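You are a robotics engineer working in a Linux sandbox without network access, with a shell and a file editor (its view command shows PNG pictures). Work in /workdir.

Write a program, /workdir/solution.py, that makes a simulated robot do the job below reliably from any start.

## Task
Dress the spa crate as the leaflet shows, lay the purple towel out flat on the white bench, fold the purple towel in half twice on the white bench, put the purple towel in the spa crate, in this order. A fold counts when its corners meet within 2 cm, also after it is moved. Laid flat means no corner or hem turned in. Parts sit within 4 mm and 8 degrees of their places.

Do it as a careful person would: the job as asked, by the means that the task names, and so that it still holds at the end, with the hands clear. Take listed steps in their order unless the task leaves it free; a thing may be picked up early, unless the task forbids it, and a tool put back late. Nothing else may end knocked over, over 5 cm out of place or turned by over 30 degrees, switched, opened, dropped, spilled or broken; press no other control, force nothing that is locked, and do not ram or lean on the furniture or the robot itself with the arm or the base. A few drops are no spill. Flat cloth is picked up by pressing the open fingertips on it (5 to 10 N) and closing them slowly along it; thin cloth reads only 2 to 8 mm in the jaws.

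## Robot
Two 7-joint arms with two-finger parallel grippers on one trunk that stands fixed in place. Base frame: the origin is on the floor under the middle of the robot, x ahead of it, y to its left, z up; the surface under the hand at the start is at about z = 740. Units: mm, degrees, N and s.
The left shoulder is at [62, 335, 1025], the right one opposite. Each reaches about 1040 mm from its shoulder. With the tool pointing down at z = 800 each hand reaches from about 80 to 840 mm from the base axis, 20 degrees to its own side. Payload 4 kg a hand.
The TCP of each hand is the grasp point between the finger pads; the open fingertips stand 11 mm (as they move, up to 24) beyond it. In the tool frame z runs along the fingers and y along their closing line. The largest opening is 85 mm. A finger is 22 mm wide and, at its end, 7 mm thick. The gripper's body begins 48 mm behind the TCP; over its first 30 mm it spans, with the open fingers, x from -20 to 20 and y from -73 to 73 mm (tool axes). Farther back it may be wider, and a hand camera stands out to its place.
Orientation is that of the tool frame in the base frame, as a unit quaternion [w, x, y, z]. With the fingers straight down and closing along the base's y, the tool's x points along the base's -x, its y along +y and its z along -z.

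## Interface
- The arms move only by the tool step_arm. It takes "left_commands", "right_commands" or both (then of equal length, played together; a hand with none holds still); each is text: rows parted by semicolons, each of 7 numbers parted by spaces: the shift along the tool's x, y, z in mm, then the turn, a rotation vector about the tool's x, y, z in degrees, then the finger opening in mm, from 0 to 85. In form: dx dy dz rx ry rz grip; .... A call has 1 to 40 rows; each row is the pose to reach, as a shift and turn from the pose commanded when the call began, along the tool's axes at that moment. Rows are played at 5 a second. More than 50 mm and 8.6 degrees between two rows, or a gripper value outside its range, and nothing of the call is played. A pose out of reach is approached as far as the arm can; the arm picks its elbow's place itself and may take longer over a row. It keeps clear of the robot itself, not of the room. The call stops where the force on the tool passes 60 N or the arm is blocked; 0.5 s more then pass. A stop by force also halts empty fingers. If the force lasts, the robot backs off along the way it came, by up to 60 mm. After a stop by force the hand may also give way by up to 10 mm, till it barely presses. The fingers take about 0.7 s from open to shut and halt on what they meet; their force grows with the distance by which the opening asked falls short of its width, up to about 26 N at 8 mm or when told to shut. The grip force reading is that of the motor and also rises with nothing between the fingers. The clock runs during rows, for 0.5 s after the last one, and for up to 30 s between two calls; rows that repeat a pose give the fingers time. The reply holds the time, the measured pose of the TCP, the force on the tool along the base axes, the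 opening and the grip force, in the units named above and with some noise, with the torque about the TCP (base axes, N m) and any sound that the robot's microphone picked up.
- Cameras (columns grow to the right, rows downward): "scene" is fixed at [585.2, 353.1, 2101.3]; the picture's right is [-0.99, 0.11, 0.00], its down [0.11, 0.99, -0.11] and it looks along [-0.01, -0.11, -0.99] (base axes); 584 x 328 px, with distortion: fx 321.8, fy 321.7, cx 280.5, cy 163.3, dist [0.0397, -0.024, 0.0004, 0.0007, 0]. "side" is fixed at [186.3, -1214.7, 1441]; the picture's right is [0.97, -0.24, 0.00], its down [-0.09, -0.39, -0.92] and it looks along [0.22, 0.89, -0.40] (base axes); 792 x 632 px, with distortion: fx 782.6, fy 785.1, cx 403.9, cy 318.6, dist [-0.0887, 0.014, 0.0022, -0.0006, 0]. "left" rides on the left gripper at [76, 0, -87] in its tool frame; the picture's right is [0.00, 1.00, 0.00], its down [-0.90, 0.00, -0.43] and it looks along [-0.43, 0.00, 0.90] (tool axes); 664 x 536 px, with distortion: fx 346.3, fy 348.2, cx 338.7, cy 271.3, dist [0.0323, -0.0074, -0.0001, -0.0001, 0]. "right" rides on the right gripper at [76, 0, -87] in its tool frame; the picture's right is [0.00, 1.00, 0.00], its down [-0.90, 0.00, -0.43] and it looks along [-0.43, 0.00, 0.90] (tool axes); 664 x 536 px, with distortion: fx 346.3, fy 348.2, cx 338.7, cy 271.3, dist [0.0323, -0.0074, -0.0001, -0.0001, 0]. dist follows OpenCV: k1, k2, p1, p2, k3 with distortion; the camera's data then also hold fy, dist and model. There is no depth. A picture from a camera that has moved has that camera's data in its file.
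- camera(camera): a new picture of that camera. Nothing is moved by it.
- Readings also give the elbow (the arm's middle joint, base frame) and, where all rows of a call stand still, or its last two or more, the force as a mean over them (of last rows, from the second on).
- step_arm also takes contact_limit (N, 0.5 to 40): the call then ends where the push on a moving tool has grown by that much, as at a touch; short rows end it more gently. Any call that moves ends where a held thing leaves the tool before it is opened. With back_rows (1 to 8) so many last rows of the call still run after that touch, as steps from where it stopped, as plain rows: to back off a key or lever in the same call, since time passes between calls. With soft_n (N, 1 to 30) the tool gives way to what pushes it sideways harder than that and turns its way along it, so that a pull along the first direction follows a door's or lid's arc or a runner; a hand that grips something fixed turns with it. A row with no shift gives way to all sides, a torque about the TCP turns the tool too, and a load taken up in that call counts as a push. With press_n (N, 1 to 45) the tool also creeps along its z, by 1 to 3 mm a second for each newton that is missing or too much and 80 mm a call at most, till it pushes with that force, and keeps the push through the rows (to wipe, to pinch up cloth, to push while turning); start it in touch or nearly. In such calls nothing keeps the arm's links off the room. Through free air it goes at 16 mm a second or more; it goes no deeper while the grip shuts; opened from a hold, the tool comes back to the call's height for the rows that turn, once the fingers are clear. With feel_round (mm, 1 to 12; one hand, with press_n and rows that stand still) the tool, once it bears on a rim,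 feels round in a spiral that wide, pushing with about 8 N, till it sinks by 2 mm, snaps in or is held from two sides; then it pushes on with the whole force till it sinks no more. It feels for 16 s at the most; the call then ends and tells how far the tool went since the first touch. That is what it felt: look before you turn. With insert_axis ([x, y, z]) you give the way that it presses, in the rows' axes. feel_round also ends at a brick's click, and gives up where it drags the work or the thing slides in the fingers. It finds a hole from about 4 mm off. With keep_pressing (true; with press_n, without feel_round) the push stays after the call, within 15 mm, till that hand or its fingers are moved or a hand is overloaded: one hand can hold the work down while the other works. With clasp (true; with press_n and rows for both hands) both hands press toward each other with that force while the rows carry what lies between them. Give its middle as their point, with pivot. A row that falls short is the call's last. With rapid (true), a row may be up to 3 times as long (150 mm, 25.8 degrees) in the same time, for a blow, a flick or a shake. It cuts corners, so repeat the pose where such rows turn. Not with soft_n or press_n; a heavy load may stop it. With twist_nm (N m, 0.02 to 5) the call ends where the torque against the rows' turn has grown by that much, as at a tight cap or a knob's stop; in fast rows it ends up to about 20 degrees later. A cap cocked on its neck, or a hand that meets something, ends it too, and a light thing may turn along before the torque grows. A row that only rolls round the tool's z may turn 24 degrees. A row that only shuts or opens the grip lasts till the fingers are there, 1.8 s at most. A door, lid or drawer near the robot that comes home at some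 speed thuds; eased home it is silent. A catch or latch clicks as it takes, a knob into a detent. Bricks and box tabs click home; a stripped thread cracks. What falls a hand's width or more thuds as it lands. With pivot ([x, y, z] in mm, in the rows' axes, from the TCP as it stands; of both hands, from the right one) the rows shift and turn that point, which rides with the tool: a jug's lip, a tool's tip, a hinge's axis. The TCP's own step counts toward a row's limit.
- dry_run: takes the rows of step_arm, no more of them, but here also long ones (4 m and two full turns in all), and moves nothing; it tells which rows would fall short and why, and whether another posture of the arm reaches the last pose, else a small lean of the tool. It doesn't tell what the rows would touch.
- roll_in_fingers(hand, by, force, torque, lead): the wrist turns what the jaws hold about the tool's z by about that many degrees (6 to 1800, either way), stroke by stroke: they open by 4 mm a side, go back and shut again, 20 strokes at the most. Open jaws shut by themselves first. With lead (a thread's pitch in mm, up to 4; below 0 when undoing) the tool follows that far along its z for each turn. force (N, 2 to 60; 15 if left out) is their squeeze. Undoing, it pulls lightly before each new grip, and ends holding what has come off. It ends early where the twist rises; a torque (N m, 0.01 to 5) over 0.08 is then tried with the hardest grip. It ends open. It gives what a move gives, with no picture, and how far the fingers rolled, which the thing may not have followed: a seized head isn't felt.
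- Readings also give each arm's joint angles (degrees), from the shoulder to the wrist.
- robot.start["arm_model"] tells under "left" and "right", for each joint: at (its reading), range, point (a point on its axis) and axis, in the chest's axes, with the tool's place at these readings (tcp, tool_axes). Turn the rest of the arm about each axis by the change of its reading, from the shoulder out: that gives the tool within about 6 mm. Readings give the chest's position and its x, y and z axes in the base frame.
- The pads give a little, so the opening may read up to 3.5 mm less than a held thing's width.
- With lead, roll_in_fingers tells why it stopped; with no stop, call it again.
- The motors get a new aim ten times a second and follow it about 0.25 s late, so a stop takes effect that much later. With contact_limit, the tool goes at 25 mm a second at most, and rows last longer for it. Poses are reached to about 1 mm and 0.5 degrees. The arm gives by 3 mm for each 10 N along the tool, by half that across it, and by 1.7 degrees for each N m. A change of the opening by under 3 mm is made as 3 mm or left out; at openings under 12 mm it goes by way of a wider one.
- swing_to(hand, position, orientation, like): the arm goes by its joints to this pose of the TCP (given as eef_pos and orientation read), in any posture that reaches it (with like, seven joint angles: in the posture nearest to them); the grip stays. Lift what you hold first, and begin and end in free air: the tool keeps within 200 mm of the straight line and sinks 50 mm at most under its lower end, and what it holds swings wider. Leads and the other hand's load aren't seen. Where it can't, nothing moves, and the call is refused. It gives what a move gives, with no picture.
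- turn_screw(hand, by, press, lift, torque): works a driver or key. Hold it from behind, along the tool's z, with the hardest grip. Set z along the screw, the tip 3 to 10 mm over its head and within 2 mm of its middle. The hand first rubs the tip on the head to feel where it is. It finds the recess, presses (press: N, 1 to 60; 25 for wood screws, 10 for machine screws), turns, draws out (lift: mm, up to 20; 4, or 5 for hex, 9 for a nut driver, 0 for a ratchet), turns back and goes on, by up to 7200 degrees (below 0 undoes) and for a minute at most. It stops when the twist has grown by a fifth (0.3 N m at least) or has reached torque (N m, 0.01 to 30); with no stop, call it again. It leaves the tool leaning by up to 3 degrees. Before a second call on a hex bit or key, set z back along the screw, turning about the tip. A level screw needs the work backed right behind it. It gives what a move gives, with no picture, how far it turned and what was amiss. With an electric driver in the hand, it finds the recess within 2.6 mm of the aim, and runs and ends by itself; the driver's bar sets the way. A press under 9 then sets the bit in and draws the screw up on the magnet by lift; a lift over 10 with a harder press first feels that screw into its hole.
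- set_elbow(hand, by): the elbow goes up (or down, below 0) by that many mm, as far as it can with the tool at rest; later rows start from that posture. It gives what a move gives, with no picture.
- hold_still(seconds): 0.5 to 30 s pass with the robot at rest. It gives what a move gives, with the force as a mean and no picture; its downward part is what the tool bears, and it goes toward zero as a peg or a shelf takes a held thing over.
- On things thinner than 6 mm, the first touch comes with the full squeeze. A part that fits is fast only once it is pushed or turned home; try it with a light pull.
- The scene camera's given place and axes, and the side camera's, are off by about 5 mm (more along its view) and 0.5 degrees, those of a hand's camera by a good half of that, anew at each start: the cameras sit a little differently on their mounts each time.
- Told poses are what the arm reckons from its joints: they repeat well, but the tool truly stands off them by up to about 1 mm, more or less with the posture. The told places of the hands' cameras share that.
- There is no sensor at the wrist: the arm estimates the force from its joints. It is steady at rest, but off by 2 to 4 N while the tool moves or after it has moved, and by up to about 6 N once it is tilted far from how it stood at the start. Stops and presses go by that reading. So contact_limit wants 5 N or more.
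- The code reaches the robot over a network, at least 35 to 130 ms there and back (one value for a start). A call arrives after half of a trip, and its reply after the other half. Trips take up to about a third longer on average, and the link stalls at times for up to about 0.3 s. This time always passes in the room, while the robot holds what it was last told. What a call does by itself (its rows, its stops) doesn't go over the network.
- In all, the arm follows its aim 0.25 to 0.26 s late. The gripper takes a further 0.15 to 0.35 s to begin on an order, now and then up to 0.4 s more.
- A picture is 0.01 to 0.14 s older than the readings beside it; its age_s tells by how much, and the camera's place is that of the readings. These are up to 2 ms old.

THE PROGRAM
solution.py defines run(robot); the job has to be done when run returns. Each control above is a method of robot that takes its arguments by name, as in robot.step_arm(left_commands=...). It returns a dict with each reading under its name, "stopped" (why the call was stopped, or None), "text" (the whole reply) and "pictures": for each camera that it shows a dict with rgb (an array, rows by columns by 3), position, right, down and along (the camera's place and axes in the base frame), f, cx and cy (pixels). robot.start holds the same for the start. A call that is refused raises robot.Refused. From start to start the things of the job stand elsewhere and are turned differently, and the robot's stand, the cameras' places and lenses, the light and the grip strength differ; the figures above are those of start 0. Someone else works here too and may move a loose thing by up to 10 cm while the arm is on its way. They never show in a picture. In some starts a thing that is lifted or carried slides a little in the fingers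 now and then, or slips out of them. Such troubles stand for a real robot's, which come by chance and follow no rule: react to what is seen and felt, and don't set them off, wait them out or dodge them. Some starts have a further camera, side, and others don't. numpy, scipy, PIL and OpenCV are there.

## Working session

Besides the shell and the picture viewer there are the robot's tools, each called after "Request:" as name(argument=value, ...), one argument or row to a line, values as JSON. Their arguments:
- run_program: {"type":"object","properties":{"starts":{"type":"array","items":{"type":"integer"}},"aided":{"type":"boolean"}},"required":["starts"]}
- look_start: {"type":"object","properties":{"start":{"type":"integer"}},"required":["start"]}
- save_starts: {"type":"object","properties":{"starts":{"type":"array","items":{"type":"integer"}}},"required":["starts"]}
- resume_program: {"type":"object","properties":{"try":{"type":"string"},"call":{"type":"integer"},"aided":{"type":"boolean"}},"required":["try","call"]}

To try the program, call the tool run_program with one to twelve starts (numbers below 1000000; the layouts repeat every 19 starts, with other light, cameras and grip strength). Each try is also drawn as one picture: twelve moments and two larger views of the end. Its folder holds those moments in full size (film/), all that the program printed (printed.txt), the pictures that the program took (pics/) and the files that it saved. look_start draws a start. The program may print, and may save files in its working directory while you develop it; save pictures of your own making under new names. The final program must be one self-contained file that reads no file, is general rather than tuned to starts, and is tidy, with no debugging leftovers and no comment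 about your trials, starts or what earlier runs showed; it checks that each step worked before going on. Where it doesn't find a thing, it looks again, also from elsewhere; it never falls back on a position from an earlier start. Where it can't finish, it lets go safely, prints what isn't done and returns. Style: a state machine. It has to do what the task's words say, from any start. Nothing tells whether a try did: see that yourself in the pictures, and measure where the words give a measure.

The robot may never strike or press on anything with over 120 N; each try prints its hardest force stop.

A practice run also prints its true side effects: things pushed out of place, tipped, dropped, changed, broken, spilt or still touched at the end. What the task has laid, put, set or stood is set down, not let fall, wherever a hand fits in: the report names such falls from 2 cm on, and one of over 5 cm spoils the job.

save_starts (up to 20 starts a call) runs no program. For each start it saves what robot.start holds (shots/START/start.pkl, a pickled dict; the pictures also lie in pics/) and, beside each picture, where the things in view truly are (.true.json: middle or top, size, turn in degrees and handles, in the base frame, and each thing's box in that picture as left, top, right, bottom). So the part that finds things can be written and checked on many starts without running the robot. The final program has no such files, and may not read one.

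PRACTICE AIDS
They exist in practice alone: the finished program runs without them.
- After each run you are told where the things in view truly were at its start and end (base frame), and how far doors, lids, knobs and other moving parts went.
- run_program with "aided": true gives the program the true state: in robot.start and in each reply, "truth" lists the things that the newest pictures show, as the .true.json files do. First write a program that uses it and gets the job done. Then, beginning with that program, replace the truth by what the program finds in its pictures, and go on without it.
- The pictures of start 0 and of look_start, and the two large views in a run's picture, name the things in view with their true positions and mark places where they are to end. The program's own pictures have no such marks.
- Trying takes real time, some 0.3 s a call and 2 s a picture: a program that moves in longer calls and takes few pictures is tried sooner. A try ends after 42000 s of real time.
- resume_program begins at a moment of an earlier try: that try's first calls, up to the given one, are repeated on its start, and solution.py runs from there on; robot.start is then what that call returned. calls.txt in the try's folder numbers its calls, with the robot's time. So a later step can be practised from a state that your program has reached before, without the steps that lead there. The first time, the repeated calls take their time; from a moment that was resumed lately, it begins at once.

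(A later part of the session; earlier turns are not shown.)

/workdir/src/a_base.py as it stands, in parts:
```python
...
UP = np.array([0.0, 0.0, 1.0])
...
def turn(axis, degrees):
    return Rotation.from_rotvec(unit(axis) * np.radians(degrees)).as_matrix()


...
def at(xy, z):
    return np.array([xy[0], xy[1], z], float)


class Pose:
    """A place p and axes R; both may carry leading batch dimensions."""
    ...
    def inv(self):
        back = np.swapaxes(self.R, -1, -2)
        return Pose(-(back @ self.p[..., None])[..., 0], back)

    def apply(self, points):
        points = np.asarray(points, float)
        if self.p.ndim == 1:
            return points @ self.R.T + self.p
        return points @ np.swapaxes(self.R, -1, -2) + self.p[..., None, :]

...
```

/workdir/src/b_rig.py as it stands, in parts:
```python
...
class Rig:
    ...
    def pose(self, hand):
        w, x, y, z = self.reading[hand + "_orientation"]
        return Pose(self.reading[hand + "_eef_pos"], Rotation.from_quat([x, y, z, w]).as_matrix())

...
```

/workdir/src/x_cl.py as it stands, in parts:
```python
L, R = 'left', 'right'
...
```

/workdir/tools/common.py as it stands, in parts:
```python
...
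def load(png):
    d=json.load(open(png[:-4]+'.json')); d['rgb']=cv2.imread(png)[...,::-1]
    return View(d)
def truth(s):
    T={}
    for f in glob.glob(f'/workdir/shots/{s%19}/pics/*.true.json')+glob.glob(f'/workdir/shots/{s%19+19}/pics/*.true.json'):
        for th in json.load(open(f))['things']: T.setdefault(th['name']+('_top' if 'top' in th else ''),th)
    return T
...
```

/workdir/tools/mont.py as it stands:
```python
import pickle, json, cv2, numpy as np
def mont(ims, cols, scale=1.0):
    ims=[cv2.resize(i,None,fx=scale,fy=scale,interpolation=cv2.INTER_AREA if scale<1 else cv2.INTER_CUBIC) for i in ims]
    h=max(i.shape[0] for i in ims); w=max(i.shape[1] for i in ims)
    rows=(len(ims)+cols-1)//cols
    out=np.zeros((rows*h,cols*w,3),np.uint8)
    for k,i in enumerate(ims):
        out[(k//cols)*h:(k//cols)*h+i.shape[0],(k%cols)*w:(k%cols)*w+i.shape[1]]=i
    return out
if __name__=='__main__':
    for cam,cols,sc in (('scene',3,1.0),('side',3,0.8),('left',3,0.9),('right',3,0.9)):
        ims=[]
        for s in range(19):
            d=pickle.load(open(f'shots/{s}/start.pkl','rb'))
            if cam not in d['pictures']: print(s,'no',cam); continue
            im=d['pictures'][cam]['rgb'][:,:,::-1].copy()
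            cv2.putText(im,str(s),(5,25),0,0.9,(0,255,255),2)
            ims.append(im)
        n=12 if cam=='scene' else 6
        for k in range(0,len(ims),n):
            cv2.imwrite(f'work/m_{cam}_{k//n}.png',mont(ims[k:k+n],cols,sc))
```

```bash
cd /workdir; cat src/a_base.py src/b_rig.py src/c_see.py
```

```text
import cv2
import numpy as np
from scipy import ndimage
from scipy.optimize import least_squares
from scipy.spatial.transform import Rotation

HANDS = ("left", "right")
UP = np.array([0.0, 0.0, 1.0])
BENCH_Z = 740.0


# ---------------------------------------------------------------- geometry

def unit(v):
    v = np.asarray(v, float)
    return v / np.maximum(np.linalg.norm(v, axis=-1, keepdims=True), 1e-9)


def norm(v):
    return np.linalg.norm(v, axis=-1)


def turn(axis, degrees):
    return Rotation.from_rotvec(unit(axis) * np.radians(degrees)).as_matrix()


def rotvec(matrix):
    return np.degrees(Rotation.from_matrix(matrix).as_rotvec())


def from_rotvec(degrees):
    return Rotation.from_rotvec(np.radians(degrees)).as_matrix()


def heading(degrees):
    a = np.radians(degrees)
    return np.stack([np.cos(a), np.sin(a), np.zeros_like(a)], -1)


def bearing(v):
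    v = np.asarray(v, float)
    return np.degrees(np.arctan2(v[..., 1], v[..., 0]))


def wrap(degrees, period=360.0):
    return (degrees + period / 2) % period - period / 2


def at(xy, z):
    return np.array([xy[0], xy[1], z], float)


class Pose:
    """A place p and axes R; both may carry leading batch dimensions."""

    def __init__(self, p, R=np.eye(3)):
        self.p = np.asarray(p, float)
        self.R = np.asarray(R, float)

    def __matmul__(self, other):
        return Pose(self.p + (self.R @ other.p[..., None])[..., 0], self.R @ other.R)

    def __getitem__(self, index):
        return Pose(self.p[index], self.R[index])

    def inv(self):
        back = np.swapaxes(self.R, -1, -2)
        return Pose(-(back @ self.p[..., None])[..., 0], back)

    def apply(self, points):
        points = np.asarray(points, float)
        if self.p.ndim == 1:
            return points @ self.R.T + self.p
        return points @ np.swapaxes(self.R, -1, -2) + self.p[..., None, :]

    def moved(self, shift):
        return Pose(self.p + shift, self.R)

    def backed(self, mm):
        return Pose(self.p - mm * self.R[..., 2], self.R)

    def at_height(self, z):
        return Pose(at(self.p, z), self.R)

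    @staticmethod
    def stack(poses):
        return Pose([x.p for x in poses], [x.R for x in poses])


def tool_axes(side, lean=0.0):
    """Fingers down, the camera on the side `side` (degrees), the fingertips swung that way by `lean`."""
    side, lean = np.broadcast_arrays(np.asarray(side, float), np.radians(lean))
    out, c, s = heading(side), np.cos(lean)[..., None], np.sin(lean)[..., None]
    x, z = c * out + s * UP, s * out - c * UP
    return np.stack([x, np.cross(z, x), z], -1)


def between(a, b, share):
    return Pose(a.p + (b.p - a.p) * share, a.R @ from_rotvec(rotvec(a.R.T @ b.R) * share))


# ---------------------------------------------------------------- the arms

class Arm:
    """Shoulder, elbow and wrist of one arm, for telling which poses it reaches with ease."""

    def __init__(self, model, chest):
        point, axis = np.array(model["point"]), np.array(model["axis"])
        self.shoulder = at(point[0], point[1][2]) + chest
        self.upper = norm(point[3] - point[1])
        self.lower = norm(point[5] - point[3])
        self.hand = norm(np.array(model["tcp"]) - point[5])
        self.low, self.high = np.array(model["range"]).T
        links = [UP, point[3] - point[1], point[5] - point[3], np.array(model["tcp"]) - point[5]]
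        self.sign = np.ones(7)
        self.sign[::2] = [np.sign(a @ link) for a, link in zip(axis[::2], links)]

    def solve(self, pose, swivel=0.0):
        """Joint readings, the spare reach in mm, the elbow and the wrist."""
        wrist = pose.p - self.hand * pose.R[..., 2]
        span = wrist - self.shoulder
        length = norm(span)
        spare = self.upper + self.lower - length
        length = np.clip(length, 150.0, self.upper + self.lower - 0.5)[..., None]
        along = unit(span)
        side = unit(np.cross(UP, along))
        rise = np.cross(along, side)
        s = np.radians(swivel)
        foot = (self.upper ** 2 - self.lower ** 2 + length ** 2) / (2 * length)
        bulge = np.cos(s) * rise + np.sin(s) * side
        upper = foot * along + np.sqrt(self.upper ** 2 - foot ** 2) * bulge
        hinge = np.cross(bulge, along)
        u, f, z = unit(upper), unit(length * along - upper), pose.R[..., 2]

        def angle(a, b, about):
            return np.degrees(np.arctan2((np.cross(a, b) * about).sum(-1), (a * b).sum(-1)))

        lift = unit(np.cross(UP, u) + 1e-3 * side)
        lift = lift * np.sign((lift * side).sum(-1, keepdims=True) + 1e-9)
        bend = unit(np.cross(f, z) + 1e-6 * hinge)
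        q = np.stack([bearing(np.cross(lift, UP)), angle(UP, u, lift), angle(lift, hinge, u), angle(u, f, hinge),
                      angle(hinge, bend, f), angle(f, z, bend), angle(bend, -pose.R[..., 1], z)], -1)
        return q * self.sign, spare, self.shoulder + upper, wrist

    def ease(self, pose):
        """How far (in degrees) the pose keeps the joints from their ends; negative where out of reach."""
        q, spare, _, _ = self.solve(pose)
        room = np.minimum(q - self.low, self.high - q) - [0, 0, 0, 3, 15, 3, 15]
        return np.minimum(room.min(-1), (spare - 12) / 2)


def quaternion(R):
    x, y, z, w = Rotation.from_matrix(R).as_quat()
    return [float(w), float(x), float(y), float(z)]


# ---------------------------------------------------------------- pictures

class View:
    """One picture with its camera."""

    def __init__(self, picture, correction=Pose(np.zeros(3))):
        self.rgb = np.ascontiguousarray(picture["rgb"], np.uint8)
        axes = np.array([picture["right"], picture["down"], picture["along"]], float).T
        self.told = Pose(picture["position"], Rotation.from_matrix(axes).as_matrix())
        self.pose = self.told @ correction
        self.focal = np.array([picture["f"], picture.get("fy", picture["f"])], float)
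        self.centre = np.array([picture["cx"], picture["cy"]], float)
        self.dist = np.array(picture.get("dist", np.zeros(5)), float)
        self.size = np.array(self.rgb.shape[1::-1])

    def distort(self, xy):
        k1, k2, p1, p2, k3 = self.dist
        x, y = xy[..., 0], xy[..., 1]
        r2 = np.minimum(x * x + y * y, 3.0)
        gain = 1 + r2 * (k1 + r2 * (k2 + r2 * k3))
        return np.stack([x * gain + 2 * p1 * x * y + p2 * (r2 + 2 * x * x),
                         y * gain + p1 * (r2 + 2 * y * y) + 2 * p2 * x * y], -1)

    def project(self, points, pose=None):
        pose = pose or self.pose
        local = (np.asarray(points, float) - pose.p) @ pose.R
        return self.distort(local[..., :2] / np.maximum(local[..., 2:], 1e-3)) * self.focal + self.centre

    def rays(self, pixels):
        seen = (np.asarray(pixels, float) - self.centre) / self.focal
        xy = seen.copy()
        for _ in range(6):
            xy += seen - self.distort(xy)
        return unit(np.concatenate([xy, np.ones_like(xy[..., :1])], -1) @ self.pose.R.T)

    def on_plane(self, pixels, z):
        rays = self.rays(pixels)
        return self.pose.p + rays * ((z - self.pose.p[2]) / np.minimum(rays[..., 2], -1e-3))[..., None]


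# ---------------------------------------------------------------- moving

class Rig:
    """The robot's controls in terms of poses in the base frame."""

    def __init__(self, robot):
        self.robot = robot
        self.reading = dict(robot.start)
        chest = np.array(robot.start["chest position"], float)
        self.arms = {hand: Arm(robot.start["arm_model"][hand], chest) for hand in HANDS}
        self.grip = {hand: min(85.0, self.opening(hand)) for hand in HANDS}
        self.mount = {hand: Pose(np.zeros(3)) for hand in HANDS}
        self.fell_short = False

    def pose(self, hand):
        w, x, y, z = self.reading[hand + "_orientation"]
        return Pose(self.reading[hand + "_eef_pos"], Rotation.from_quat([x, y, z, w]).as_matrix())

    def opening(self, hand):
        return self.reading[hand + "_opening"]

    def force(self, hand):
        return np.array(self.reading[hand + "_force"], float)

    def joints(self, hand):
        return np.array(self.reading[hand + "_joint angles"], float)

    def swivel(self, hand):
        angles = np.arange(-120.0, 121.0, 3.0)
        elbows = [self.arms[hand].solve(self.pose(hand), angle)[2] for angle in angles]
        return angles[np.argmin(norm(np.array(elbows) - self.reading[hand + "_elbow"]))]

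    def look(self, camera):
        picture = self.robot.camera(camera=camera)["pictures"][camera]
        return View(picture, self.mount.get(camera, Pose(np.zeros(3))))

    def note(self, reply):
        self.reading.update(reply)
        return reply["stopped"]

    def play(self, rows, **options):
        """Plays {hand: [(pose, opening), ...]}; gives the reason of a stop, or None."""
        count = max(len(track) for track in rows.values())
        origin = {hand: self.pose(hand) for hand in rows}
        for first in range(0, count, 40):
            commands = {}
            for hand, track in rows.items():
                track = (track + track[-1:] * count)[first:min(count, first + 40)]
                back = origin[hand].inv()
                steps = [(back @ pose, grip) for pose, grip in track]
                commands[hand + "_commands"] = "; ".join(
                    " ".join("%.2f" % v for v in (*step.p, *rotvec(step.R), grip)) for step, grip in steps)
                origin[hand], self.grip[hand] = track[-1]
            stopped = self.note(self.robot.step_arm(**commands, **options))
            self.fell_short = "out of reach" in self.reading["text"]
            if stopped or self.fell_short:
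                return stopped or "out of reach"
        return None

    def track(self, hand, poses, grip=None, step=45.0, swing=8.0, start=None):
        """Rows that lead through the poses, each of at most `step` mm and `swing` degrees."""
        grip = self.grip[hand] if grip is None else grip
        rows, last = [], start or self.pose(hand)
        for pose in poses:
            count = int(np.ceil(max(norm(pose.p - last.p) / step, norm(rotvec(last.R.T @ pose.R)) / swing, 1e-6)))
            rows += [(between(last, pose, k / count), grip) for k in range(1, count + 1)]
            last = pose
        return rows

    def move(self, hand, *poses, grip=None, step=45.0, swing=8.0, rest=0, **options):
        rows = self.track(hand, poses, grip, step, swing)
        return self.play({hand: rows + rows[-1:] * rest}, **options)

    def shift(self, hand, by, **options):
        return self.move(hand, self.pose(hand).moved(by), **options)

    def set_grip(self, hand, grip, rows=1, **options):
        """Takes the fingers to an opening, evenly over so many rows."""
        here = self.pose(hand)
        widths = np.linspace(min(85.0, self.opening(hand)), grip, rows + 1)[1:]
        return self.play({hand: [(here, max(0.0, width)) for width in widths]}, **options)

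    def sweep(self, hand, start, goal, roll_at, step=45.0, swing=8.0):
        """Poses from start to goal that roll the way round which keeps the last joint inside its range."""
        axis = np.cross(start.R[:, 2], goal.R[:, 2])
        lean = unit(axis) * np.degrees(np.arctan2(norm(axis), start.R[:, 2] @ goal.R[:, 2]))
        roll = rotvec((from_rotvec(lean) @ start.R).T @ goal.R)[2]
        options = []
        for whole in (roll, roll - 360 * np.sign(roll)):
            count = int(np.ceil(max(norm(goal.p - start.p) / step, np.hypot(norm(lean), whole) / swing, 1e-6)))
            share = np.linspace(0, 1, count + 1)[:, None]
            path = Pose(start.p + share * (goal.p - start.p),
                        from_rotvec(share * lean) @ start.R @ from_rotvec(share * whole * UP))
            last = np.unwrap(self.arms[hand].solve(path)[0][:, 6], period=360)
            last += 360 * np.round((roll_at - last[0]) / 360)
            options.append((max(np.abs(last[len(last) // 2:]).max(), 165), count, [path[k] for k in range(1, count + 1)]))
        return min(options, key=lambda option: option[:2])[2]

    def route(self, hand, goal, height, grip=None, step=45.0, swing=8.0):
        """Rows up to a height, across and down to the goal."""
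        here = self.pose(hand)
        start = here.at_height(max(here.p[2], height))
        end = goal.at_height(max(goal.p[2], height))
        poses = [start] * int(start.p[2] > here.p[2] + 1)
        poses += self.sweep(hand, start, end, self.joints(hand)[6], step, swing)
        poses += [goal] * int(end.p[2] > goal.p[2] + 1)
        return self.track(hand, poses, grip, step + 0.1, swing + 0.1)

    def travel(self, hand, goal, height, grip=None, **options):
        return self.play({hand: self.route(hand, goal, height, grip, **options)})


# ---------------------------------------------------------------- colours and maps

def tip_reach(opening):
    """How far the fingertips stand beyond the TCP."""
    return 24.2 - 57.15 + np.sqrt(57.15 ** 2 - (opening / 2 - 5.5) ** 2)


def box_corners(low, high):
    return np.array([[x, y, z] for x in (low[0], high[0]) for y in (low[1], high[1]) for z in (low[2], high[2])], float)


def tints(rgb):
    """Redness and blueness (log ratios to green) against the white bench."""
    level = np.log(cv2.GaussianBlur(rgb.astype(np.float32), (0, 0), 0.7) + 4)
    red, blue = level[..., 0] - level[..., 1], level[..., 2] - level[..., 1]
    pale = (np.hypot(red - 0.17, blue + 0.16) < 0.11) & (rgb[..., 1] > 110)
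    white = (np.median(red[pale]), np.median(blue[pale])) if pale.mean() > 0.05 else (0.17, -0.16)
    return red - white[0], blue - white[1]


def purple(view):
    red, blue = tints(view.rgb)
    return (blue > 0.27) & (red > 0) & (red < blue) & (view.rgb.max(-1) > 14)


class Grid:
    """A top view of part of the bench: rows run along x, columns along y."""

    def __init__(self, low, high, cell):
        self.low, self.cell = np.array(low, float), cell
        axes = [np.arange(a, b, cell) for a, b in zip(low, high)]
        self.xy = np.stack(np.meshgrid(*axes, indexing="ij"), -1)

    def draw(self, view, image, z):
        pixels = view.project(np.dstack([self.xy, np.full(self.xy.shape[:2], z)])).astype(np.float32)
        return cv2.remap(image, pixels[..., 0], pixels[..., 1], cv2.INTER_LINEAR)

    def index(self, xy):
        return (np.asarray(xy)[..., :2] - self.low) / self.cell

    def place(self, index):
        return self.low + np.asarray(index) * self.cell
```

```bash
cd /workdir; cat src/x_dbg.py src/x_ids.py src/x_cl.py src/x_bow.py; cat tools/common.py tools/pm.py tools/crops.py
```

```text
import time as _time
_LOG = open('log.txt', 'a')
def log(*a, **k):
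    print(*a, file=_LOG, flush=True)
T0 = _time.time()
def truth_of(rig, name):
    return rig.known.get(name)
class DRig(Rig):
    def __init__(self, robot):
        super().__init__(robot)
        self.known = {}
        self.learn(robot.start)
    def learn(self, r):
        for t in r.get('truth', []):
            if 'centre' in t: self.known[t['name']] = t
    def note(self, reply):
        self.learn(reply)
        return super().note(reply)
    def look(self, camera):
        r = self.robot.camera(camera=camera)
        self.learn(r)
        return View(r['pictures'][camera], self.mount.get(camera, Pose(np.zeros(3))))
    def say(self, tag, hand):
        r = self.reading
        extra = [l for l in r['text'].split('\n') if not any(l.startswith(k) for k in ('hardest', 'stops so', 'time', 'left_', 'right_', 'chest', 'left joints', 'right joints'))]
        log('%s t=%.1f real=%.0f' % (tag, r['time'], _time.time() - T0), hand, r[hand + '_eef_pos'], 'F', r[hand + '_force'], 'open', r[hand + '_opening'], r[hand + '_gripper_force'], 'q', self.joints(hand).round().tolist(), 'sw', self.swivel(hand), *[e[:90] for e in extra], flush=True)
    def towel(self, tag=''):
        t = truth_of(self, 'purple towel')
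        if t: log('   towel', tag, {k: v for k, v in t.items() if k not in ('name', 'corners')}, flush=True)
LAYOUTS = {0: [465.0, 143.0], 1: [498.0, 94.0], 2: [526.0, 110.0], 3: [651.0, 79.0], 4: [501.0, 67.0], 5: [538.0, 99.0], 6: [567.0, 72.0], 7: [532.0, 115.0], 8: [499.0, 97.0], 9: [583.0, 104.0], 10: [634.0, 65.0], 11: [596.0, 105.0], 12: [474.0, 116.0], 13: [438.0, 106.0], 14: [576.0, 109.0], 15: [540.0, 124.0], 16: [514.0, 129.0], 17: [592.0, 72.0], 18: [646.0, 136.0]}
def layout_of(rig):
    c = truth_of(rig, "spa crate")["centre"][:2]
    return min(LAYOUTS, key=lambda s: norm(np.array(LAYOUTS[s]) - c))

L, R = 'left', 'right'
G = Grid((150, 150), (850, 850), 1.0)
def ortho(rig, v, name):
    im = G.draw(v, v.rgb, 743.)[..., ::-1].copy()
    t = truth_of(rig, 'purple towel')
    if t:
        for n, c in enumerate(t['own_corners']):
            i = G.index(c).astype(int)
            cv2.circle(im, (int(i[1]), int(i[0])), 3, (0, 255, 0), 1); cv2.putText(im, '%d z%d' % (n, c[2] - 740), (int(i[1]) + 4, int(i[0])), 0, 0.5, (0, 255, 0), 1)
    cv2.imwrite('o_%s.png' % name, im[::1, ::1])
    return G.draw(v, purple(v).astype(np.float32), 743.) > 0.5
def bisector(mask, c):
    near = mask & (norm(G.xy - c[:2]) < 35)
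    return unit(at(G.xy[near].mean(0) - c[:2], 0)) if near.sum() > 20 else np.array([1., 0, 0])
def canon(rig, hand, pose):
    q = rig.arms[hand].solve(pose)[0]
    rig.note(rig.robot.swing_to(hand=hand, position=pose.p.tolist(), orientation=quaternion(pose.R), like=q.tolist()))
def pinch_pose(rig, hand, p, closing, w):
    """tool with y along closing, least lean"""
    best = None
    for side in (bearing(closing) + 90, bearing(closing) - 90):
        for lean in range(-15, 51, 5):
            Rm = tool_axes(side, lean)
            P = Pose(at(p, 740 + 11 * abs(np.sin(np.radians(lean)))) - tip_reach(w) * Rm[:, 2], Rm)
            e = min(rig.arms[hand].ease(P), rig.arms[hand].ease(P.moved([0, 0, 100])))
            sc = min(e, 12) * 10 - abs(lean) - 0.02 * abs(rig.arms[hand].solve(P)[0][6])
            if best is None or sc > best[0]: best = (sc, P, side, lean, e)
    log('pinch pose', hand, p.round(), best[2:])
    return best[1]
def pinch(rig, plan, depth):
    """plan: hand -> (pose with the tips on the bench, opening)"""
    rig.play({h: rig.route(h, P.moved([0, 0, 25]), 880, grip=w) for h, (P, w) in plan.items()})
    rig.play({h: rig.track(h, [P.moved([0, 0, 8]), P.moved([0, 0, 3 - depth])], step=6) + [(P.moved([0, 0, 3 - depth]), w)] for h, (P, w) in plan.items()})
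    for h in plan: rig.say('pressed', h)
    rows = {}
    for h, (P, w) in plan.items():
        here = rig.pose(h)
        rows[h] = [(here.moved(-(tip_reach(g) - tip_reach(w)) * P.R[:, 2] + [0, 0, 0.05 * k]), g) for k, g in enumerate(np.linspace(w, 0, 7)[1:])]
        rows[h] += rows[h][-1:]
    rig.play(rows)
    for h in plan: rig.say('shut', h)
VIEW = Pose([440, 500, 1150], tool_axes(20, 15))
PARK = Pose([330, -60, 1050], tool_axes(45, 10))

CAM = np.array([76., 0, -87])
def view_pose(target, dist, side, lean, off=9.5):
    Rm = tool_axes(side, lean)
    return Pose(np.asarray(target, float) - Rm @ (CAM + dist * np.array([-np.sin(np.radians(off)), 0, np.cos(np.radians(off))])), Rm)
def best_view(rig, hand, target, dist, side, leans=range(0, 50, 5)):
    c = [(min(rig.arms[hand].ease(view_pose(target, dist, side, l)), 18) * 10 - abs(l), l) for l in leans]
    l = max(c)[1]
    P = view_pose(target, dist, side, l)
    return P, rig.arms[hand].ease(P)
def body(t):
    x = heading(t['yaw']); a = np.radians(t['tilt'])
    z = np.cos(a) * UP + np.sin(a) * heading(t['yaw'] - 90)
    return Pose(t['centre'], np.stack([x, np.cross(z, x), z], -1))
def go(rig, hand, P, h, **k):
    s = rig.travel(hand, P, h, **k)
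    if s == 'out of reach':
        log('  short', hand, P.p.round(), rig.arms[hand].ease(P), rig.joints(hand).round(), rig.swivel(hand))
        try: canon(rig, hand, P.at_height(max(h, P.p[2]))); s = rig.travel(hand, P, h, **k)
        except rig.robot.Refused as e: log('refused', e)
    if s: log('  stopped', s)
    return s

def brief(rig, tag, *hs):
    for h in hs:
        log(tag, 't%.0f' % rig.reading['time'], h[0], rig.pose(h).p, 'F', rig.force(h), 'open', rig.opening(h), rig.reading[h + '_gripper_force'], (rig.reading['stopped'] or '')[:70], 'SHORT' if rig.fell_short else '', 'LEANT' if 'leant' in rig.reading['text'] else '')
def bow_test(rig, n):
    robot = rig.robot
    def bow(tag):
        t = truth_of(rig, 'yellow clip bow')
        log('   bow', tag, t['centre'], t['yaw'], t['tilt'])
        return body(t)
    canon(rig, L, Pose([420, 500, 1100], tool_axes(0, 10)))
    canon(rig, R, Pose([480, -230, 1150], tool_axes(10, 20))); rig.look(R)
    B = bow('start'); yaw = bearing(B.R[:, 0])
    lean, zoff, shut = {9: (52, 0, 0), 11: (55, 3, 0), 14: (60, 0, 0), 1: (55, -3, 0)}[n]
    def gp(B): return Pose(B.apply([0, 0, zoff]) + [0, 0, 9], tool_axes(bearing(B.R[:, 0]) + 90, lean))
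    P = gp(B); log('ease', rig.arms[R].ease(P))
    go(rig, R, P.moved([0, 0, 70]), 920, grip=85); rig.look(R); B = bow('above'); P = gp(B)
    rig.move(R, P, step=15, contact_limit=8); brief(rig, 'at bow', R); rig.look(R); bow('around')
    rig.set_grip(R, 56, rows=4); brief(rig, 'half', R); rig.set_grip(R, shut); rig.move(R, rig.pose(R), rest=1); brief(rig, 'shut', R); rig.look(R); B = bow('held')
    rig.shift(R, [0, 0, 110], step=25); brief(rig, 'lifted', R); rig.look(R); B = bow('lifted')
    if rig.opening(R) < 30: return
    G = B.inv() @ rig.pose(R); log('grasp', G.p.round(1))
    spot = np.array([520., -60, 950])
    cands = [(rig.arms[L].ease(view_pose(spot - [0, 0, 20], 220, s, l, 22)), s, l) for s in range(-90, 1, 15) for l in (70, 80)]
    e, s, l = max(c for c in cands); PL = view_pose(spot - [0, 0, 20], 220, s, l, 22); log('left view', e, s, l)
    first = True
    for y in (s, s - 45, s - 90, s + 45, s + 90, s + 135, s + 180):
        P = Pose(spot, turn(UP, y)) @ G
        e = rig.arms[R].ease(P); log('show', y, e)
        if e < 12: continue
        go(rig, R, P, 900)
        if first: go(rig, L, PL.backed(60), 1050); rig.move(L, PL); first = False
        rig.look(L); bow('shown %d' % y)
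    rig.move(L, rig.pose(L).backed(60).moved([0, 0, 100]))
    go(rig, L, Pose([380, 560, 1100], tool_axes(40, 10)), 1050); rig.look(R)
    crate = body(truth_of(rig, 'spa crate'))
    goals = [crate @ Pose([104, -127.5, 18 + 35], turn(UP, f)) for f in (0, 180)]
    f = 0 if rig.arms[R].ease(goals[0] @ G) > 10 else 1; goal = goals[f]
    log('goal', f, goal.p.round(), [rig.arms[R].ease(g @ G) for g in goals])
    go(rig, R, (goal @ G).moved([0, 0, 10]), 930); rig.look(R); B = bow('above')
    crate = body(truth_of(rig, 'spa crate')); goal = crate @ Pose([104, -127.5, 18 + 35], turn(UP, f * 180))
    rig.shift(R, at(goal.p - B.p, 0)); rig.look(R); bow('aligned')
    rig.shift(R, [0, 0, -7])
    if n in (9, 14):
        rig.note(robot.step_arm(right_commands='; '.join(['0 0 0 0 0 0 0'] * 10), press_n=20, feel_round=5, insert_axis=(-UP @ rig.pose(R).R).tolist()))
        rig.say('felt', R); log(rig.reading['text'][-500:])
    else:
        for k in range(1, 13):
            s = rig.shift(R, [0, 0, -3], rest=2); brief(rig, 'push', R)
            if k % 3 == 0: rig.look(R); bow('push')
            if rig.force(R)[2] > 30 or s: break
    rig.look(R); bow('pushed'); log('crate', truth_of(rig, 'spa crate'))
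    rig.set_grip(R, 85, rows=4); rig.shift(R, [0, 0, 70], step=20); rig.look(R); B = bow('released')
    for side in (-40, 20, 80):
        P, e = best_view(rig, R, B.p, 200, side)
        if e > 10: go(rig, R, P, 900); rig.look(R)
    if B.p[2] < 770: return
    P = max((Pose(B.p + [0, 0, 35 + 24 + 10], tool_axes(bearing(B.R[:, 0]) + s)) for s in (0, 90, 180, 270)), key=rig.arms[R].ease)
    go(rig, R, P, 900, grip=0); rig.move(R, P.moved([0, 0, -8]))
    for k in range(10):
        s = rig.shift(R, [0, 0, -3], rest=2); brief(rig, 'press', R)
        if rig.force(R)[2] > 35 or s: break
    rig.shift(R, [0, 0, 70]); rig.look(R); bow('pressed')
import pickle, json, glob, sys, os, time
sys.path.insert(0,'/workdir/tools')
from mont import mont
for _f in sorted(glob.glob('/workdir/src/[a-w]_*.py')):
    exec(compile(open(_f).read(), _f, 'exec'))
def load(png):
    d=json.load(open(png[:-4]+'.json')); d['rgb']=cv2.imread(png)[...,::-1]
    return View(d)
def truth(s):
    T={}
    for f in glob.glob(f'/workdir/shots/{s%19}/pics/*.true.json')+glob.glob(f'/workdir/shots/{s%19+19}/pics/*.true.json'):
        for th in json.load(open(f))['things']: T.setdefault(th['name']+('_top' if 'top' in th else ''),th)
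    return T
def bgr(v): return v.rgb[...,::-1].copy()
#!/usr/bin/env python3
"""pm.py out cols scale glob..."""
import sys,glob,cv2,os
sys.path.insert(0,'/workdir/tools')
from mont import mont
out,cols,sc=sys.argv[1],int(sys.argv[2]),float(sys.argv[3])
ims=[]
for g in sys.argv[4:]:
    for f in sorted(glob.glob(g)):
        if os.path.basename(f).startswith('000_') and '000' not in g: continue
        im=cv2.imread(f)
        p=f.split('/')
        run=[x for x in p if 'start' in x]
        cv2.putText(im,(run[0].split('start')[1]+' ' if run else '')+os.path.basename(f)[:-4],(5,22),0,0.7,(0,255,255),2)
        ims.append(im)
cv2.imwrite(out,mont(ims,cols,sc)); print(len(ims))
#!/usr/bin/env python3
"""crops.py out cols scale x0,y0,x1,y1 files..."""
import sys,cv2,glob
sys.path.insert(0,'/workdir/tools')
from mont import mont
out,cols,sc=sys.argv[1],int(sys.argv[2]),float(sys.argv[3])
ims=[];box=None
for a in sys.argv[4:]:
    if ',' in a: box=[int(x) for x in a.split(',')]; continue
    for f in sorted(glob.glob(a)):
        im=cv2.imread(f)[box[1]:box[3],box[0]:box[2]]
        im=cv2.resize(im,None,fx=sc,fy=sc,interpolation=cv2.INTER_CUBIC)
        cv2.putText(im,f.split('start')[-1].replace('/pics/',' ')[:-4],(4,16),0,0.55,(0,255,255),1); ims.append(im)
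cv2.imwrite(out,mont(ims,cols,1.0))
```

```bash
cd /workdir; cat exp.py
```

```text
def tilted(side, lean, toward):
    return turn(np.cross(heading(toward), UP), lean) @ tool_axes(side)
def tip_pose(p, Rm, w=0):
    """tips at p (lowest edge)"""
    return Pose(np.asarray(p, float) + [0, 0, 11 * abs(Rm[2, 0])] - tip_reach(w) * Rm[:, 2], Rm)
def corners(rig): return np.array(truth_of(rig, 'purple towel')['own_corners'])
def tw(rig, tag):
    t = truth_of(rig, 'purple towel'); log('   towel', tag, np.array(t['own_corners']).astype(int).tolist(), t['lies_open'], t['top_z'])
def pinch2(rig, plan, depth=2.5, height=880):
    rig.play({h: rig.route(h, P.moved([0, 0, 30]), height, grip=w) for h, (P, w) in plan.items()})
    if rig.fell_short:
        for h, (P, w) in plan.items(): go(rig, h, P.moved([0, 0, 30]), height, grip=w)
    rig.play({h: rig.track(h, [P.moved([0, 0, 10]), P.moved([0, 0, 3 - depth])], step=7) + [(P.moved([0, 0, 3 - depth]), w)] * 2 for h, (P, w) in plan.items()})
    brief(rig, 'pressed', *plan)
    rows = {}
    for h, (P, w) in plan.items():
        here = rig.pose(h)
        rows[h] = [(here.moved(-(tip_reach(g) - tip_reach(w)) * P.R[:, 2] + [0, 0, 0.05 * k]), g) for k, g in enumerate([*np.arange(w - 7, 13.9, -7), 0, 0, 0])]
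    rig.play(rows)
    brief(rig, 'shut', *plan)
def both(rig, paths, step=25):
    """paths: hand -> list of poses (same count); synchronised"""
    rows = {h: [] for h in paths}; last = {h: rig.pose(h) for h in paths}
    for k in range(len(next(iter(paths.values())))):
        cnt = max(len(rig.track(h, [paths[h][k]], step=step, start=last[h])) for h in paths)
        for h in paths:
            rows[h] += [(between(last[h], paths[h][k], i / cnt), rig.grip[h]) for i in range(1, cnt + 1)]; last[h] = paths[h][k]
    for h in paths:
        e = min(rig.arms[h].ease(p) for p, g in rows[h])
        if e < 8: log('  low ease', h, e)
    s = rig.play(rows)
    if s: log('  STOP', s, rig.reading['text'][-200:].replace('\n', '|'))
    return s
def stretch(rig, u, near, far):
    for k in range(12):
        d = norm(rig.pose(L).p + 20 * rig.pose(L).R[:, 2] - rig.pose(R).p - 20 * rig.pose(R).R[:, 2])
        pull = (rig.force(R) - rig.force(L)) @ u / 2
        log('  span %.0f pull %.1f' % (d, pull), rig.opening(L), rig.opening(R))
        if k == 0: zero = pull
        if pull - zero > 3 or d > far: break
        rig.play({L: rig.track(L, [rig.pose(L).moved(u * 8)], step=10) * 3})
def cloth_test(rig, n, var):
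    HOME_R = Pose([400, -60, 1050], tool_axes(45, 10))
    canon(rig, L, VIEW); canon(rig, R, HOME_R)
    m = ortho(rig, rig.look(L), '0'); tw(rig, 'start')
    k = corners(rig); d = bisector(m, k[2])
    pinch2(rig, {L: (pinch_pose(rig, L, k[2] + 12 * d, d, 42), 42)}); rig.look(L)
    rig.shift(L, [0, 0, 60], step=20)
    rig.travel(L, tip_pose([390, 440, 1280], tilted(-30, 45, 15)), 0, step=35); brief(rig, 'hang', L); rig.look('side'); tw(rig, 'hang')
    both(rig, {L: [tip_pose([385, 425, 1225], tilted(-35, 40, 15)), tip_pose([440, 480, 1205], tilted(-35, 35, 25)), tip_pose([620, 650, 980], tilted(-45, 15, 30))]}, step=30)
    brief(rig, 'kite', L)
    RV = view_pose([420, 440, 740], 330, 55, 40)
    go(rig, R, RV, 1000); m = ortho(rig, rig.look(R), '1'); tw(rig, 'kite')
    k = corners(rig); d = bisector(m, k[0])
    pinch2(rig, {R: (pinch_pose(rig, R, k[0] + 24 * d, np.cross(UP, d), 35), 35)}); rig.look(R)
    rig.shift(R, [0, 0, 50], step=20); brief(rig, 'up', R)
    u, w = heading(45.), heading(-45.)
    B = np.array([520., 368, 740]); C = B - 145 * u
    def pair(c, span, lr, ll): return {R: [tip_pose(c, tilted(45, lr, 60))], L: [tip_pose(c + span * u, tilted(-45, ll, 30))]}
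    both(rig, pair(C + 10 * w + 275 * UP, 430, 35, 25)); rig.look('side'); tw(rig, 'tri')
    stretch(rig, u, 430, 485); rig.look('side'); tw(rig, 'taut')
    span = norm(rig.pose(L).p + 24 * rig.pose(L).R[:, 2] - rig.pose(R).p - 24 * rig.pose(R).R[:, 2]) - 6
    legs = [pair(C + 10 * w + 215 * UP, span, 35, 25), pair(C - 40 * w + 190 * UP, span, 35, 25), pair(C - 195 * w + 25 * UP, span, 22, 20)]
    both(rig, {h: [g[h][0] for g in legs] for h in HANDS}); brief(rig, 'M', L, R)
    rig.set_grip(R, 40); rig.shift(R, [0, 0, 60])
    RV = view_pose([480, 480, 740], 380, 55, 45)
    go(rig, R, RV, 900); m = ortho(rig, rig.look(R), '2'); tw(rig, 'M')
    k = corners(rig); d = bisector(m, k[1]); c = heading(150.)
    pinch2(rig, {R: (pinch_pose(rig, R, k[1] + 14 * d, c, 42), 42)}); rig.look(R)
    both(rig, {R: [rig.pose(R).moved([0, 0, 50])], L: [rig.pose(L).moved([0, -10, 50])]}); brief(rig, 'up', R, L)
    u = heading(90.); y0 = 350
    def edge(x, z, span, lr, toward=75): return {R: [tip_pose([x, y0, z], tilted(90, lr, toward))], L: [tip_pose([x, y0 + span, z], tilted(-60 if var else -90, 15, 80))]}
    both(rig, edge(520, 1050, 350, 40, 65)); rig.look('side'); tw(rig, 'sheet')
    stretch(rig, u, 350, 405); rig.look('side'); tw(rig, 'taut')
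    span = norm(rig.pose(L).p + 24 * rig.pose(L).R[:, 2] - rig.pose(R).p - 24 * rig.pose(R).R[:, 2]) - 4
    legs = [edge(555, 1030, span, 42, 62), edge(550, 1000, span, 40, 62), edge(500, 975, span, 38, 70), edge(285, 760, span, 15, 90), edge(250, 744, span, 15, 90)]
    both(rig, {h: [g[h][0] for g in legs] for h in HANDS}); brief(rig, 'laid', L, R); rig.look(L); rig.look(R)
    def release(hs, out):
        rig.play({h: [(rig.pose(h), 30)] for h in hs})
        rig.play({h: rig.track(h, [rig.pose(h).moved(out + [0, 0, 4]), rig.pose(h).moved(out + [0, 0, 80])], step=20) for h in hs})
    release(HANDS, np.array([-20., 0, 0]) * var)
    def survey(tag):
        if rig.pose(R).p[1] > 100: go(rig, R, HOME_R, 950)
        go(rig, L, Pose([360, 520, 1130], tool_axes(0, 10)), 900, grip=85)
        m = ortho(rig, rig.look(L), tag); tw(rig, tag); return corners(rig)
    k = survey('3flat')
    if truth_of(rig, 'purple towel')['lies_open'] < 0.85: return
    # first fold: the near edge (2, 1) goes onto the far edge (3, 0)
    a = unit(at(k[0] + k[3] - k[1] - k[2], 0)); b = unit(at(k[2] + k[3] - k[1] - k[0], 0)); s = bearing(b)
    inset = 8 if var else 22
    pr, pl = at(k[1] + inset * a + 22 * b, 740), at(k[2] + inset * a - 22 * b, 740)
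    qr, ql = at(k[0] - 12 * a + 22 * b, 740), at(k[3] - 12 * a - 22 * b, 740)
    RL = tool_axes(s + 180, -12)
    pinch2(rig, {R: (tip_pose(pr, tool_axes(s, 15), 35), 35), L: (tip_pose(pl, RL, 35), 35)}); rig.look(L); rig.look(R)
    path = [(0.05, 25), (0.5, 125), (0.9, 45), (1.0, 9)]
    both(rig, {R: [tip_pose(pr + f * (qr - pr) + z * UP, tool_axes(s, 15 + 18 * min(1, 1.5 * f))) for f, z in path], L: [tip_pose(pl + f * (ql - pl) + z * UP, RL) for f, z in path]}, step=20)
    brief(rig, 'folded', L, R); rig.look(L); rig.look(R); tw(rig, 'held')
    release(HANDS, 15 * a)
    k = survey('4fold')
    if max(norm(k[0] - k[1]), norm(k[2] - k[3])) > 45: return
    b = unit(at(k[2] + k[3] - k[1] - k[0], 0)); a = np.cross(b, UP)
    p = at((k[0] + k[1]) / 2 - 62 * a + inset * b, 740); q = at((k[2] + k[3]) / 2 - 62 * a - 12 * b, 740)
    RL = tool_axes(bearing(a))
    pinch2(rig, {L: (tip_pose(p, RL, 42), 42)}); rig.look(L)
    path = [(0.03, 25, 0), (0.5, 195, 0), (0.9, 60, 25), (1.0, 18, 30)]
    both(rig, {L: [tip_pose(p + f * (q - p) + z * UP, tilted(bearing(a), l, 90)) for f, z, l in path]}, step=20)
    brief(rig, 'folded', L); rig.look(L); tw(rig, 'held')
    release([L], 0 * b)
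    survey('5fold')
def run(robot):
    rig = DRig(robot)
    n = layout_of(rig)
    rig.move(R, rig.pose(R).at_height(1150), Pose([450, -230, 1150], rig.pose(R).R)) if rig.pose(R).p[1] < -350 else None
    if n in (9, 11, 14, 1): bow_test(rig, n)
    else: cloth_test(rig, n, n % 2)
```

View /workdir/start0/pics/000_scene.png

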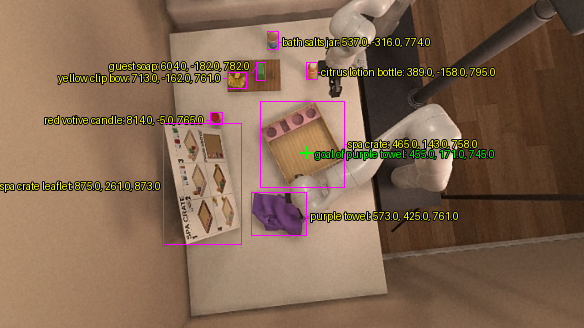

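```bash
cd /workdir; ls runs/007_start11 runs/007_start11/pics | tr '\n' ' '; cat runs/007_start11/log.txt | cut -c1-220 | head -50; python3 - <<'E'
import json
d=json.load(open('shots/3/pics/000_scene.true.json'))
for t in d['things']: print({k:v for k,v in t.items() if k not in('corners',)})
E
```

```text
runs/007_start11: calls.txt film film.png log.txt pics printed.txt solution.py  runs/007_start11/pics: 000_left.json 000_left.png 000_right.json 000_right.png 000_scene.json 000_scene.png 000_side.json 000_side.png 003_left.json 003_left.png 006_right.json 006_right.png 008_right.json 008_right.png 010_right.json 010_right.png 013_right.json 013_right.png 015_right.json 015_right.png 017_right.json 017_right.png 020_right.json 020_right.png 024_right.json 024_right.png 028_right.json 028_right.png 033_right.json 033_right.png 037_right.json 037_right.png 039_right.json 039_right.png 042_right.json 042_right.png 044_right.json 044_right.png 048_right.json 048_right.png 052_right.json 052_right.png 054_right.json 054_right.png 060_right.json 060_right.png 063_right.json 063_right.png 065_right.json 065_right.png 069_right.json 069_right.png 071_right.json 071_right.png 077_left.json 077_left.png 079_left.json 079_left.png 081_left.json 081_left.png 083_left.json 083_left.png 086_left.json 086_left.png 088_left.json 088_left.png 091_left.json 091_left.png 097_right.json 097_right.png 099_right.json 099_right.png 104_right.json 104_right.png 110_right.json 110_right.png 115_right.json 115_right.png 121_right.json 121_right.png 122_right.json 122_right.png 125_right.json 125_right.png 128_right.json 128_right.png 130_right.json 130_right.png 136_right.json 136_right.png 142_right.json 142_right.png crate view R -60 -22.12179878882597
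crate view R 20 30.047245232771047
crate view R 110 12.148459905675395
leaflet [705. -62. 810.] 47.70066345807709 168.09614315220705
leaflet [710. -38. 853.] 57.590146791179905 193.02959834160865
leaflet [731.  55. 852.] 49.73218753133409 288.46676473324607
at bow t=65.6 real=173 right [587.3, -124.4, 766.1] F [1.2, 0.3, -0.9] open 85.1 0.1 q [23.0, 52.0, 2.0, 80.0, -2.0, 48.0, 72.0] sw 0.0
   bow around {'centre': [588.0, -139.0, 761.0], 'yaw': -178.0, 'tilt': 80, 'foot_top_z': [737.0, 784.0]}
shut t=69.0 real=186 right [588.0, -124.3, 770.3] F [-0.4, -0.7, 3.9] open 56.8 8.2 q [23.0, 52.0, 2.0, 80.0, -2.0, 49.0, 72.0] sw 0.0
   bow held {'centre': [589.0, -138.0, 761.0], 'yaw': -177.0, 'tilt': 80, 'foot_top_z': [737.0, 785.0]}
lifted t=71.0 real=193 right [587.5, -124.9, 867.0] F [-0.7, 0.0, 1.4] open 55.7 0.1 q [23.0, 44.0, 4.0, 76.0, -3.0, 61.0, 73.0] sw 0.0 stopped in row 3 (right hand): the held thing left the tool; the commanded pose is n
   bow lifted {'centre': [493.0, -96.0, 765.0], 'yaw': -116.0, 'tilt': 75, 'foot_top_z': [729.0, 800.0]}
stage yaw -15 4.34849483276156
down t=76.2 real=208 right [388.2, -40.8, 859.7] F [0.7, -0.3, 0.3] open 55.7 0.0 q [22.0, 31.0, -25.0, 108.0, 15.0, 40.0, 139.0] sw -15.0
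   bow staged {'centre': [493.0, -99.0, 761.0], 'yaw': -117.0, 'tilt': 78, 'foot_top_z': [731.0, 791.0]}
at bow t=89.2 real=245 right [480.7, -93.1, 770.7] F [-2.4, 0.9, 1.9] open 85.1 0.1 q [91.0, 69.0, 40.0, 114.0, 63.0, 28.0, -160.0] sw 36.0
   bow around {'centre': [493.0, -99.0, 761.0], 'yaw': -117.0, 'tilt': 78, 'foot_top_z': [731.0, 791.0]}
shut t=92.5 real=262 right [480.4, -90.7, 772.4] F [-2.2, 4.4, 6.0] open 57.6 10.4 q [91.0, 68.0, 39.0, 114.0, 62.0, 28.0, -160.0] sw 36.0
   bow held {'centre': [499.0, -99.0, 761.0], 'yaw': -115.0, 'tilt': 78, 'foot_top_z': [732.0, 790.0]}
lifted t=93.8 real=269 right [479.8, -92.5, 870.4] F [-1.0, 0.5, -0.2] open 56.8 8.5 q [91.0, 53.0, 40.0, 117.0, 61.0, 36.0, -146.0] sw 30.0
   bow lifted {'centre': [498.0, -101.0, 859.0], 'yaw': -115.0, 'tilt': 78, 'foot_top_z': [830.0, 888.0]}
grasp [-0.  7. 22.] [[0.02, 1.0, 0.03], [0.96, -0.01, -0.28], [-0.28, 0.03, -0.96]]
show 40 38.86034729585748
left ease -21.291320131393263
  short left [382. 111. 981.] -21.291320131393263 [ -66.   -7.  -29.  145.  -78.   68. -162.] -6.0
refused it found no way there; nothing moved
  stopped out of reach
   bow shown 40 {'centre': [450.0, 33.0, 959.0], 'yaw': 47.0, 'tilt': 156, 'foot_top_z': [919.0, 1000.0]}
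show -5 20.938090213867795
   bow shown -5 {'centre': [450.0, 32.0, 960.0], 'yaw': 4.0, 'tilt': 157, 'foot_top_z': [919.0, 1000.0]}
show -50 12.382574306075611
   bow shown -50 {'centre': [452.0, 31.0, 960.0], 'yaw': -40.0, 'tilt': 157, 'foot_top_z': [919.0, 1001.0]}
show -95 19.052339730383892
   bow shown -95 {'centre': [451.0, 30.0, 960.0], 'yaw': -86.0, 'tilt': 158, 'foot_top_z': [920.0, 1001.0]}
show -140 36.185814489457
   bow shown -140 {'centre': [451.0, 29.0, 960.0], 'yaw': -130.0, 'tilt': 157, 'foot_top_z': [920.0, 1001.0]}
show 175 37.87320032081797
   bow shown 175 {'centre': [449.0, 28.0, 960.0], 'yaw': -175.0, 'tilt': 157, 'foot_top_z': [919.0, 1000.0]}
show 130 -18.10131173376041
show 85 43.75303006902132
   bow shown 85 {'centre': [448.0, 32.0, 961.0], 'yaw': 96.0, 'tilt': 158, 'foot_top_z': [919.0, 1002.0]}
goal 0 [492. 232. 811.] [np.float64(29.84118474217459), np.float64(-32.844831303858314)]
   bow above {'centre': [490.0, 230.0, 826.0], 'yaw': -168.0, 'tilt': 158, 'foot_top_z': [785.0, 867.0]}
   bow aligned {'centre': [492.0, 233.0, 826.0], 'yaw': -168.0, 'tilt': 158, 'foot_top_z': [785.0, 867.0]}
push t=140.5 real=460 right [492.8, 227.8, 844.1] F [0.3, 0.8, -0.3] open 57.2 8.0 q [54.0, 57.0, 18.0, 55.0, -32.0, 62.0, -122.0] sw 12.0
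push t=141.7 real=464 right [492.9, 227.7, 841.2] F [0.1, 1.0, -0.1] open 57.2 8.1 q [54.0, 58.0, 18.0, 55.0, -32.0, 62.0, -122.0] sw 12.0
push t=142.9 real=468 right [493.0, 227.9, 837.0] F [-0.5, 1.4, -0.4] open 57.2 7.4 q [54.0, 58.0, 18.0, 55.0, -32.0, 61.0, -122.0] sw 12.0
push t=144.1 real=471 right [493.1, 227.8, 833.8] F [-1.0, 1.1, -1.1] open 57.2 7.9 q [54.0, 58.0, 18.0, 55.0, -32.0, 61.0, -122.0] sw 12.0
   bow push {'centre': [492.0, 233.0, 812.0], 'yaw': -168.0, 'tilt': 158, 'foot_top_z': [771.0, 853.0]}
push t=145.3 real=477 right [493.0, 228.0, 830.9] F [-0.9, 1.7, -1.1] open 57.2 8.1 q [54.0, 58.0, 18.0, 56.0, -32.0, 60.0, -122.0] sw 12.0
{'name': 'spa crate', 'centre': [651.0, 79.0, 758.0], 'size': [270.0, 262.0, 36.0], 'yaw': 90.0, 'tilt': 0, 'foot_top_z': [740.0, 776.0], 'box': [166, 115, 290, 235]}
{'name': 'citrus lotion bottle', 'centre': [755.0, -160.0, 795.0], 'size': [40.0, 40.0, 110.0], 'yaw': 143.0, 'tilt': 0, 'foot_top_z': [740.0, 850.0], 'box': [143, 118, 164, 144]}
{'name': 'bath salts jar', 'centre': [494.0, -299.0, 763.0], 'size': [46.0, 46.0, 68.0], 'yaw': 7.0, 'tilt': 90, 'foot_top_z': [732.0, 794.0], 'box': [186, 53, 210, 74]}
{'name': 'guest soap', 'centre': [390.0, 45.0, 774.0], 'size': [50.0, 26.0, 68.0], 'yaw': -88.0, 'tilt': 0, 'foot_top_z': [740.0, 808.0], 'box': [280, 101, 297, 126]}
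{'name': 'red votive candle', 'centre': [713.0, -283.0, 765.0], 'size': [40.0, 40.0, 50.0], 'yaw': 96.0, 'tilt': 0, 'foot_top_z': [740.0, 790.0], 'box': [136, 91, 153, 109]}
{'name': 'yellow clip bow', 'centre': [446.0, -121.0, 761.0], 'size': [79.0, 35.0, 70.0], 'yaw': -153.0, 'tilt': 80, 'foot_top_z': [737.0, 784.0], 'box': [231, 79, 253, 102]}
{'name': 'purple towel', 'centre': [633.0, 405.0, 759.0], 'top_z': 800.0, 'own_corners': [[519.0, 386.0, 745.0], [604.0, 336.0, 744.0], [734.0, 266.0, 743.0], [549.0, 428.0, 800.0]], 'lies_open': 0.29, 'box': [244, 222, 337, 285]}
{'name': 'white bench', 'top': [588.0, 190.0, 740.0], 'size': [1180.0, 780.0], 'yaw': -90.0}
{'name': 'spa crate', 'top': [651.0, 109.0, 745.0], 'size': [194.0, 248.0], 'yaw': 90.0}
{'name': 'spa goods board', 'centre': [492.0, -172.0, 753.0], 'size': [140.0, 230.0, 26.0], 'yaw': -80.0, 'tilt': 0, 'foot_top_z': [740.0, 766.0], 'box': [182, 56, 261, 126]}
```

```bash
cd /workdir; cat > work/m1.py <<'E'
exec(open('/workdir/tools/common.py').read())
ims=[]
for run,s in (('007_start11',11),('007_start14',14),('007_start3',3)):
    T=truth(s); c=T['spa crate']; C=Pose(at(c['centre'],740),turn(UP,c['yaw']))
    for f in sorted(glob.glob(f'runs/{run}/pics/0[012]*_right.png')):
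        v=load(f); loc=C.inv().apply(v.pose.p); ax=C.R.T@v.pose.R[:,2]
        print(f, loc.round(), ax.round(2))
E
python3 work/m1.py; python3 tools/pm.py work/a.png 3 0.75 'runs/007_start11/pics/01[357]_right.png' 'runs/007_start11/pics/020_right.png' 'runs/007_start11/pics/02[48]_right.png'
```

```text
runs/007_start11/pics/000_right.png [136. 194. 354.] [-0.43  0.   -0.9 ]
runs/007_start11/pics/006_right.png [ 74. 327. 518.] [ 0.09  0.02 -1.  ]
runs/007_start11/pics/008_right.png [-76. 172. 502.] [ 0.01 -0.   -1.  ]
runs/007_start11/pics/010_right.png [  3.   1. 398.] [ 0.24  0.09 -0.97]
runs/007_start11/pics/013_right.png [-57. 153. 360.] [ 0.06 -0.16 -0.99]
runs/007_start11/pics/015_right.png [-114.   55.  228.] [ 0.33  0.12 -0.94]
runs/007_start11/pics/017_right.png [-83. -56. 227.] [ 0.18  0.07 -0.98]
runs/007_start11/pics/020_right.png [-119.  114.  191.] [ 0.05 -0.33 -0.94]
runs/007_start11/pics/024_right.png [-108.  167.  185.] [-0.28  0.03 -0.96]
runs/007_start11/pics/028_right.png [-112.  142.  228.] [-0.29  0.03 -0.96]
runs/007_start14/pics/000_right.png [234. -27. 366.] [-0.17  0.4  -0.9 ]
runs/007_start14/pics/006_right.png [326.  80. 518.] [ 0.06 -0.08 -1.  ]
runs/007_start14/pics/008_right.png [127. 157. 501.] [ 0.   -0.01 -1.  ]
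runs/007_start14/pics/011_right.png [  3.  -0. 400.] [ 0.18 -0.2  -0.96]
runs/007_start14/pics/013_right.png [ 96.  91. 374.] [-0.06 -0.06 -1.  ]
runs/007_start14/pics/016_right.png [-86.  48. 228.] [ 0.12 -0.13 -0.98]
runs/007_start14/pics/018_right.png [-98. -62. 228.] [ 0.18 -0.2  -0.96]
runs/007_start14/pics/021_right.png [-54.  31. 220.] [ 0.01  0.   -1.  ]
runs/007_start3/pics/000_right.png [-170.  192.  343.] [ 0.   -0.43 -0.9 ]
runs/007_start3/pics/006_right.png [-301.  129.  518.] [-0.02  0.1  -1.  ]
runs/007_start3/pics/008_right.png [-147.  -19.  500.] [-0.    0.01 -1.  ]
runs/007_start3/pics/010_right.png [ -1.   3. 399.] [-0.09  0.25 -0.96]
runs/007_start3/pics/013_right.png [-87.  31. 225.] [-0.15  0.41 -0.9 ]
runs/007_start3/pics/015_right.png [-92. -77. 228.] [-0.12  0.33 -0.94]
runs/007_start3/pics/017_right.png [-66.   6. 225.] [-0.42 -0.08 -0.9 ]
6
```

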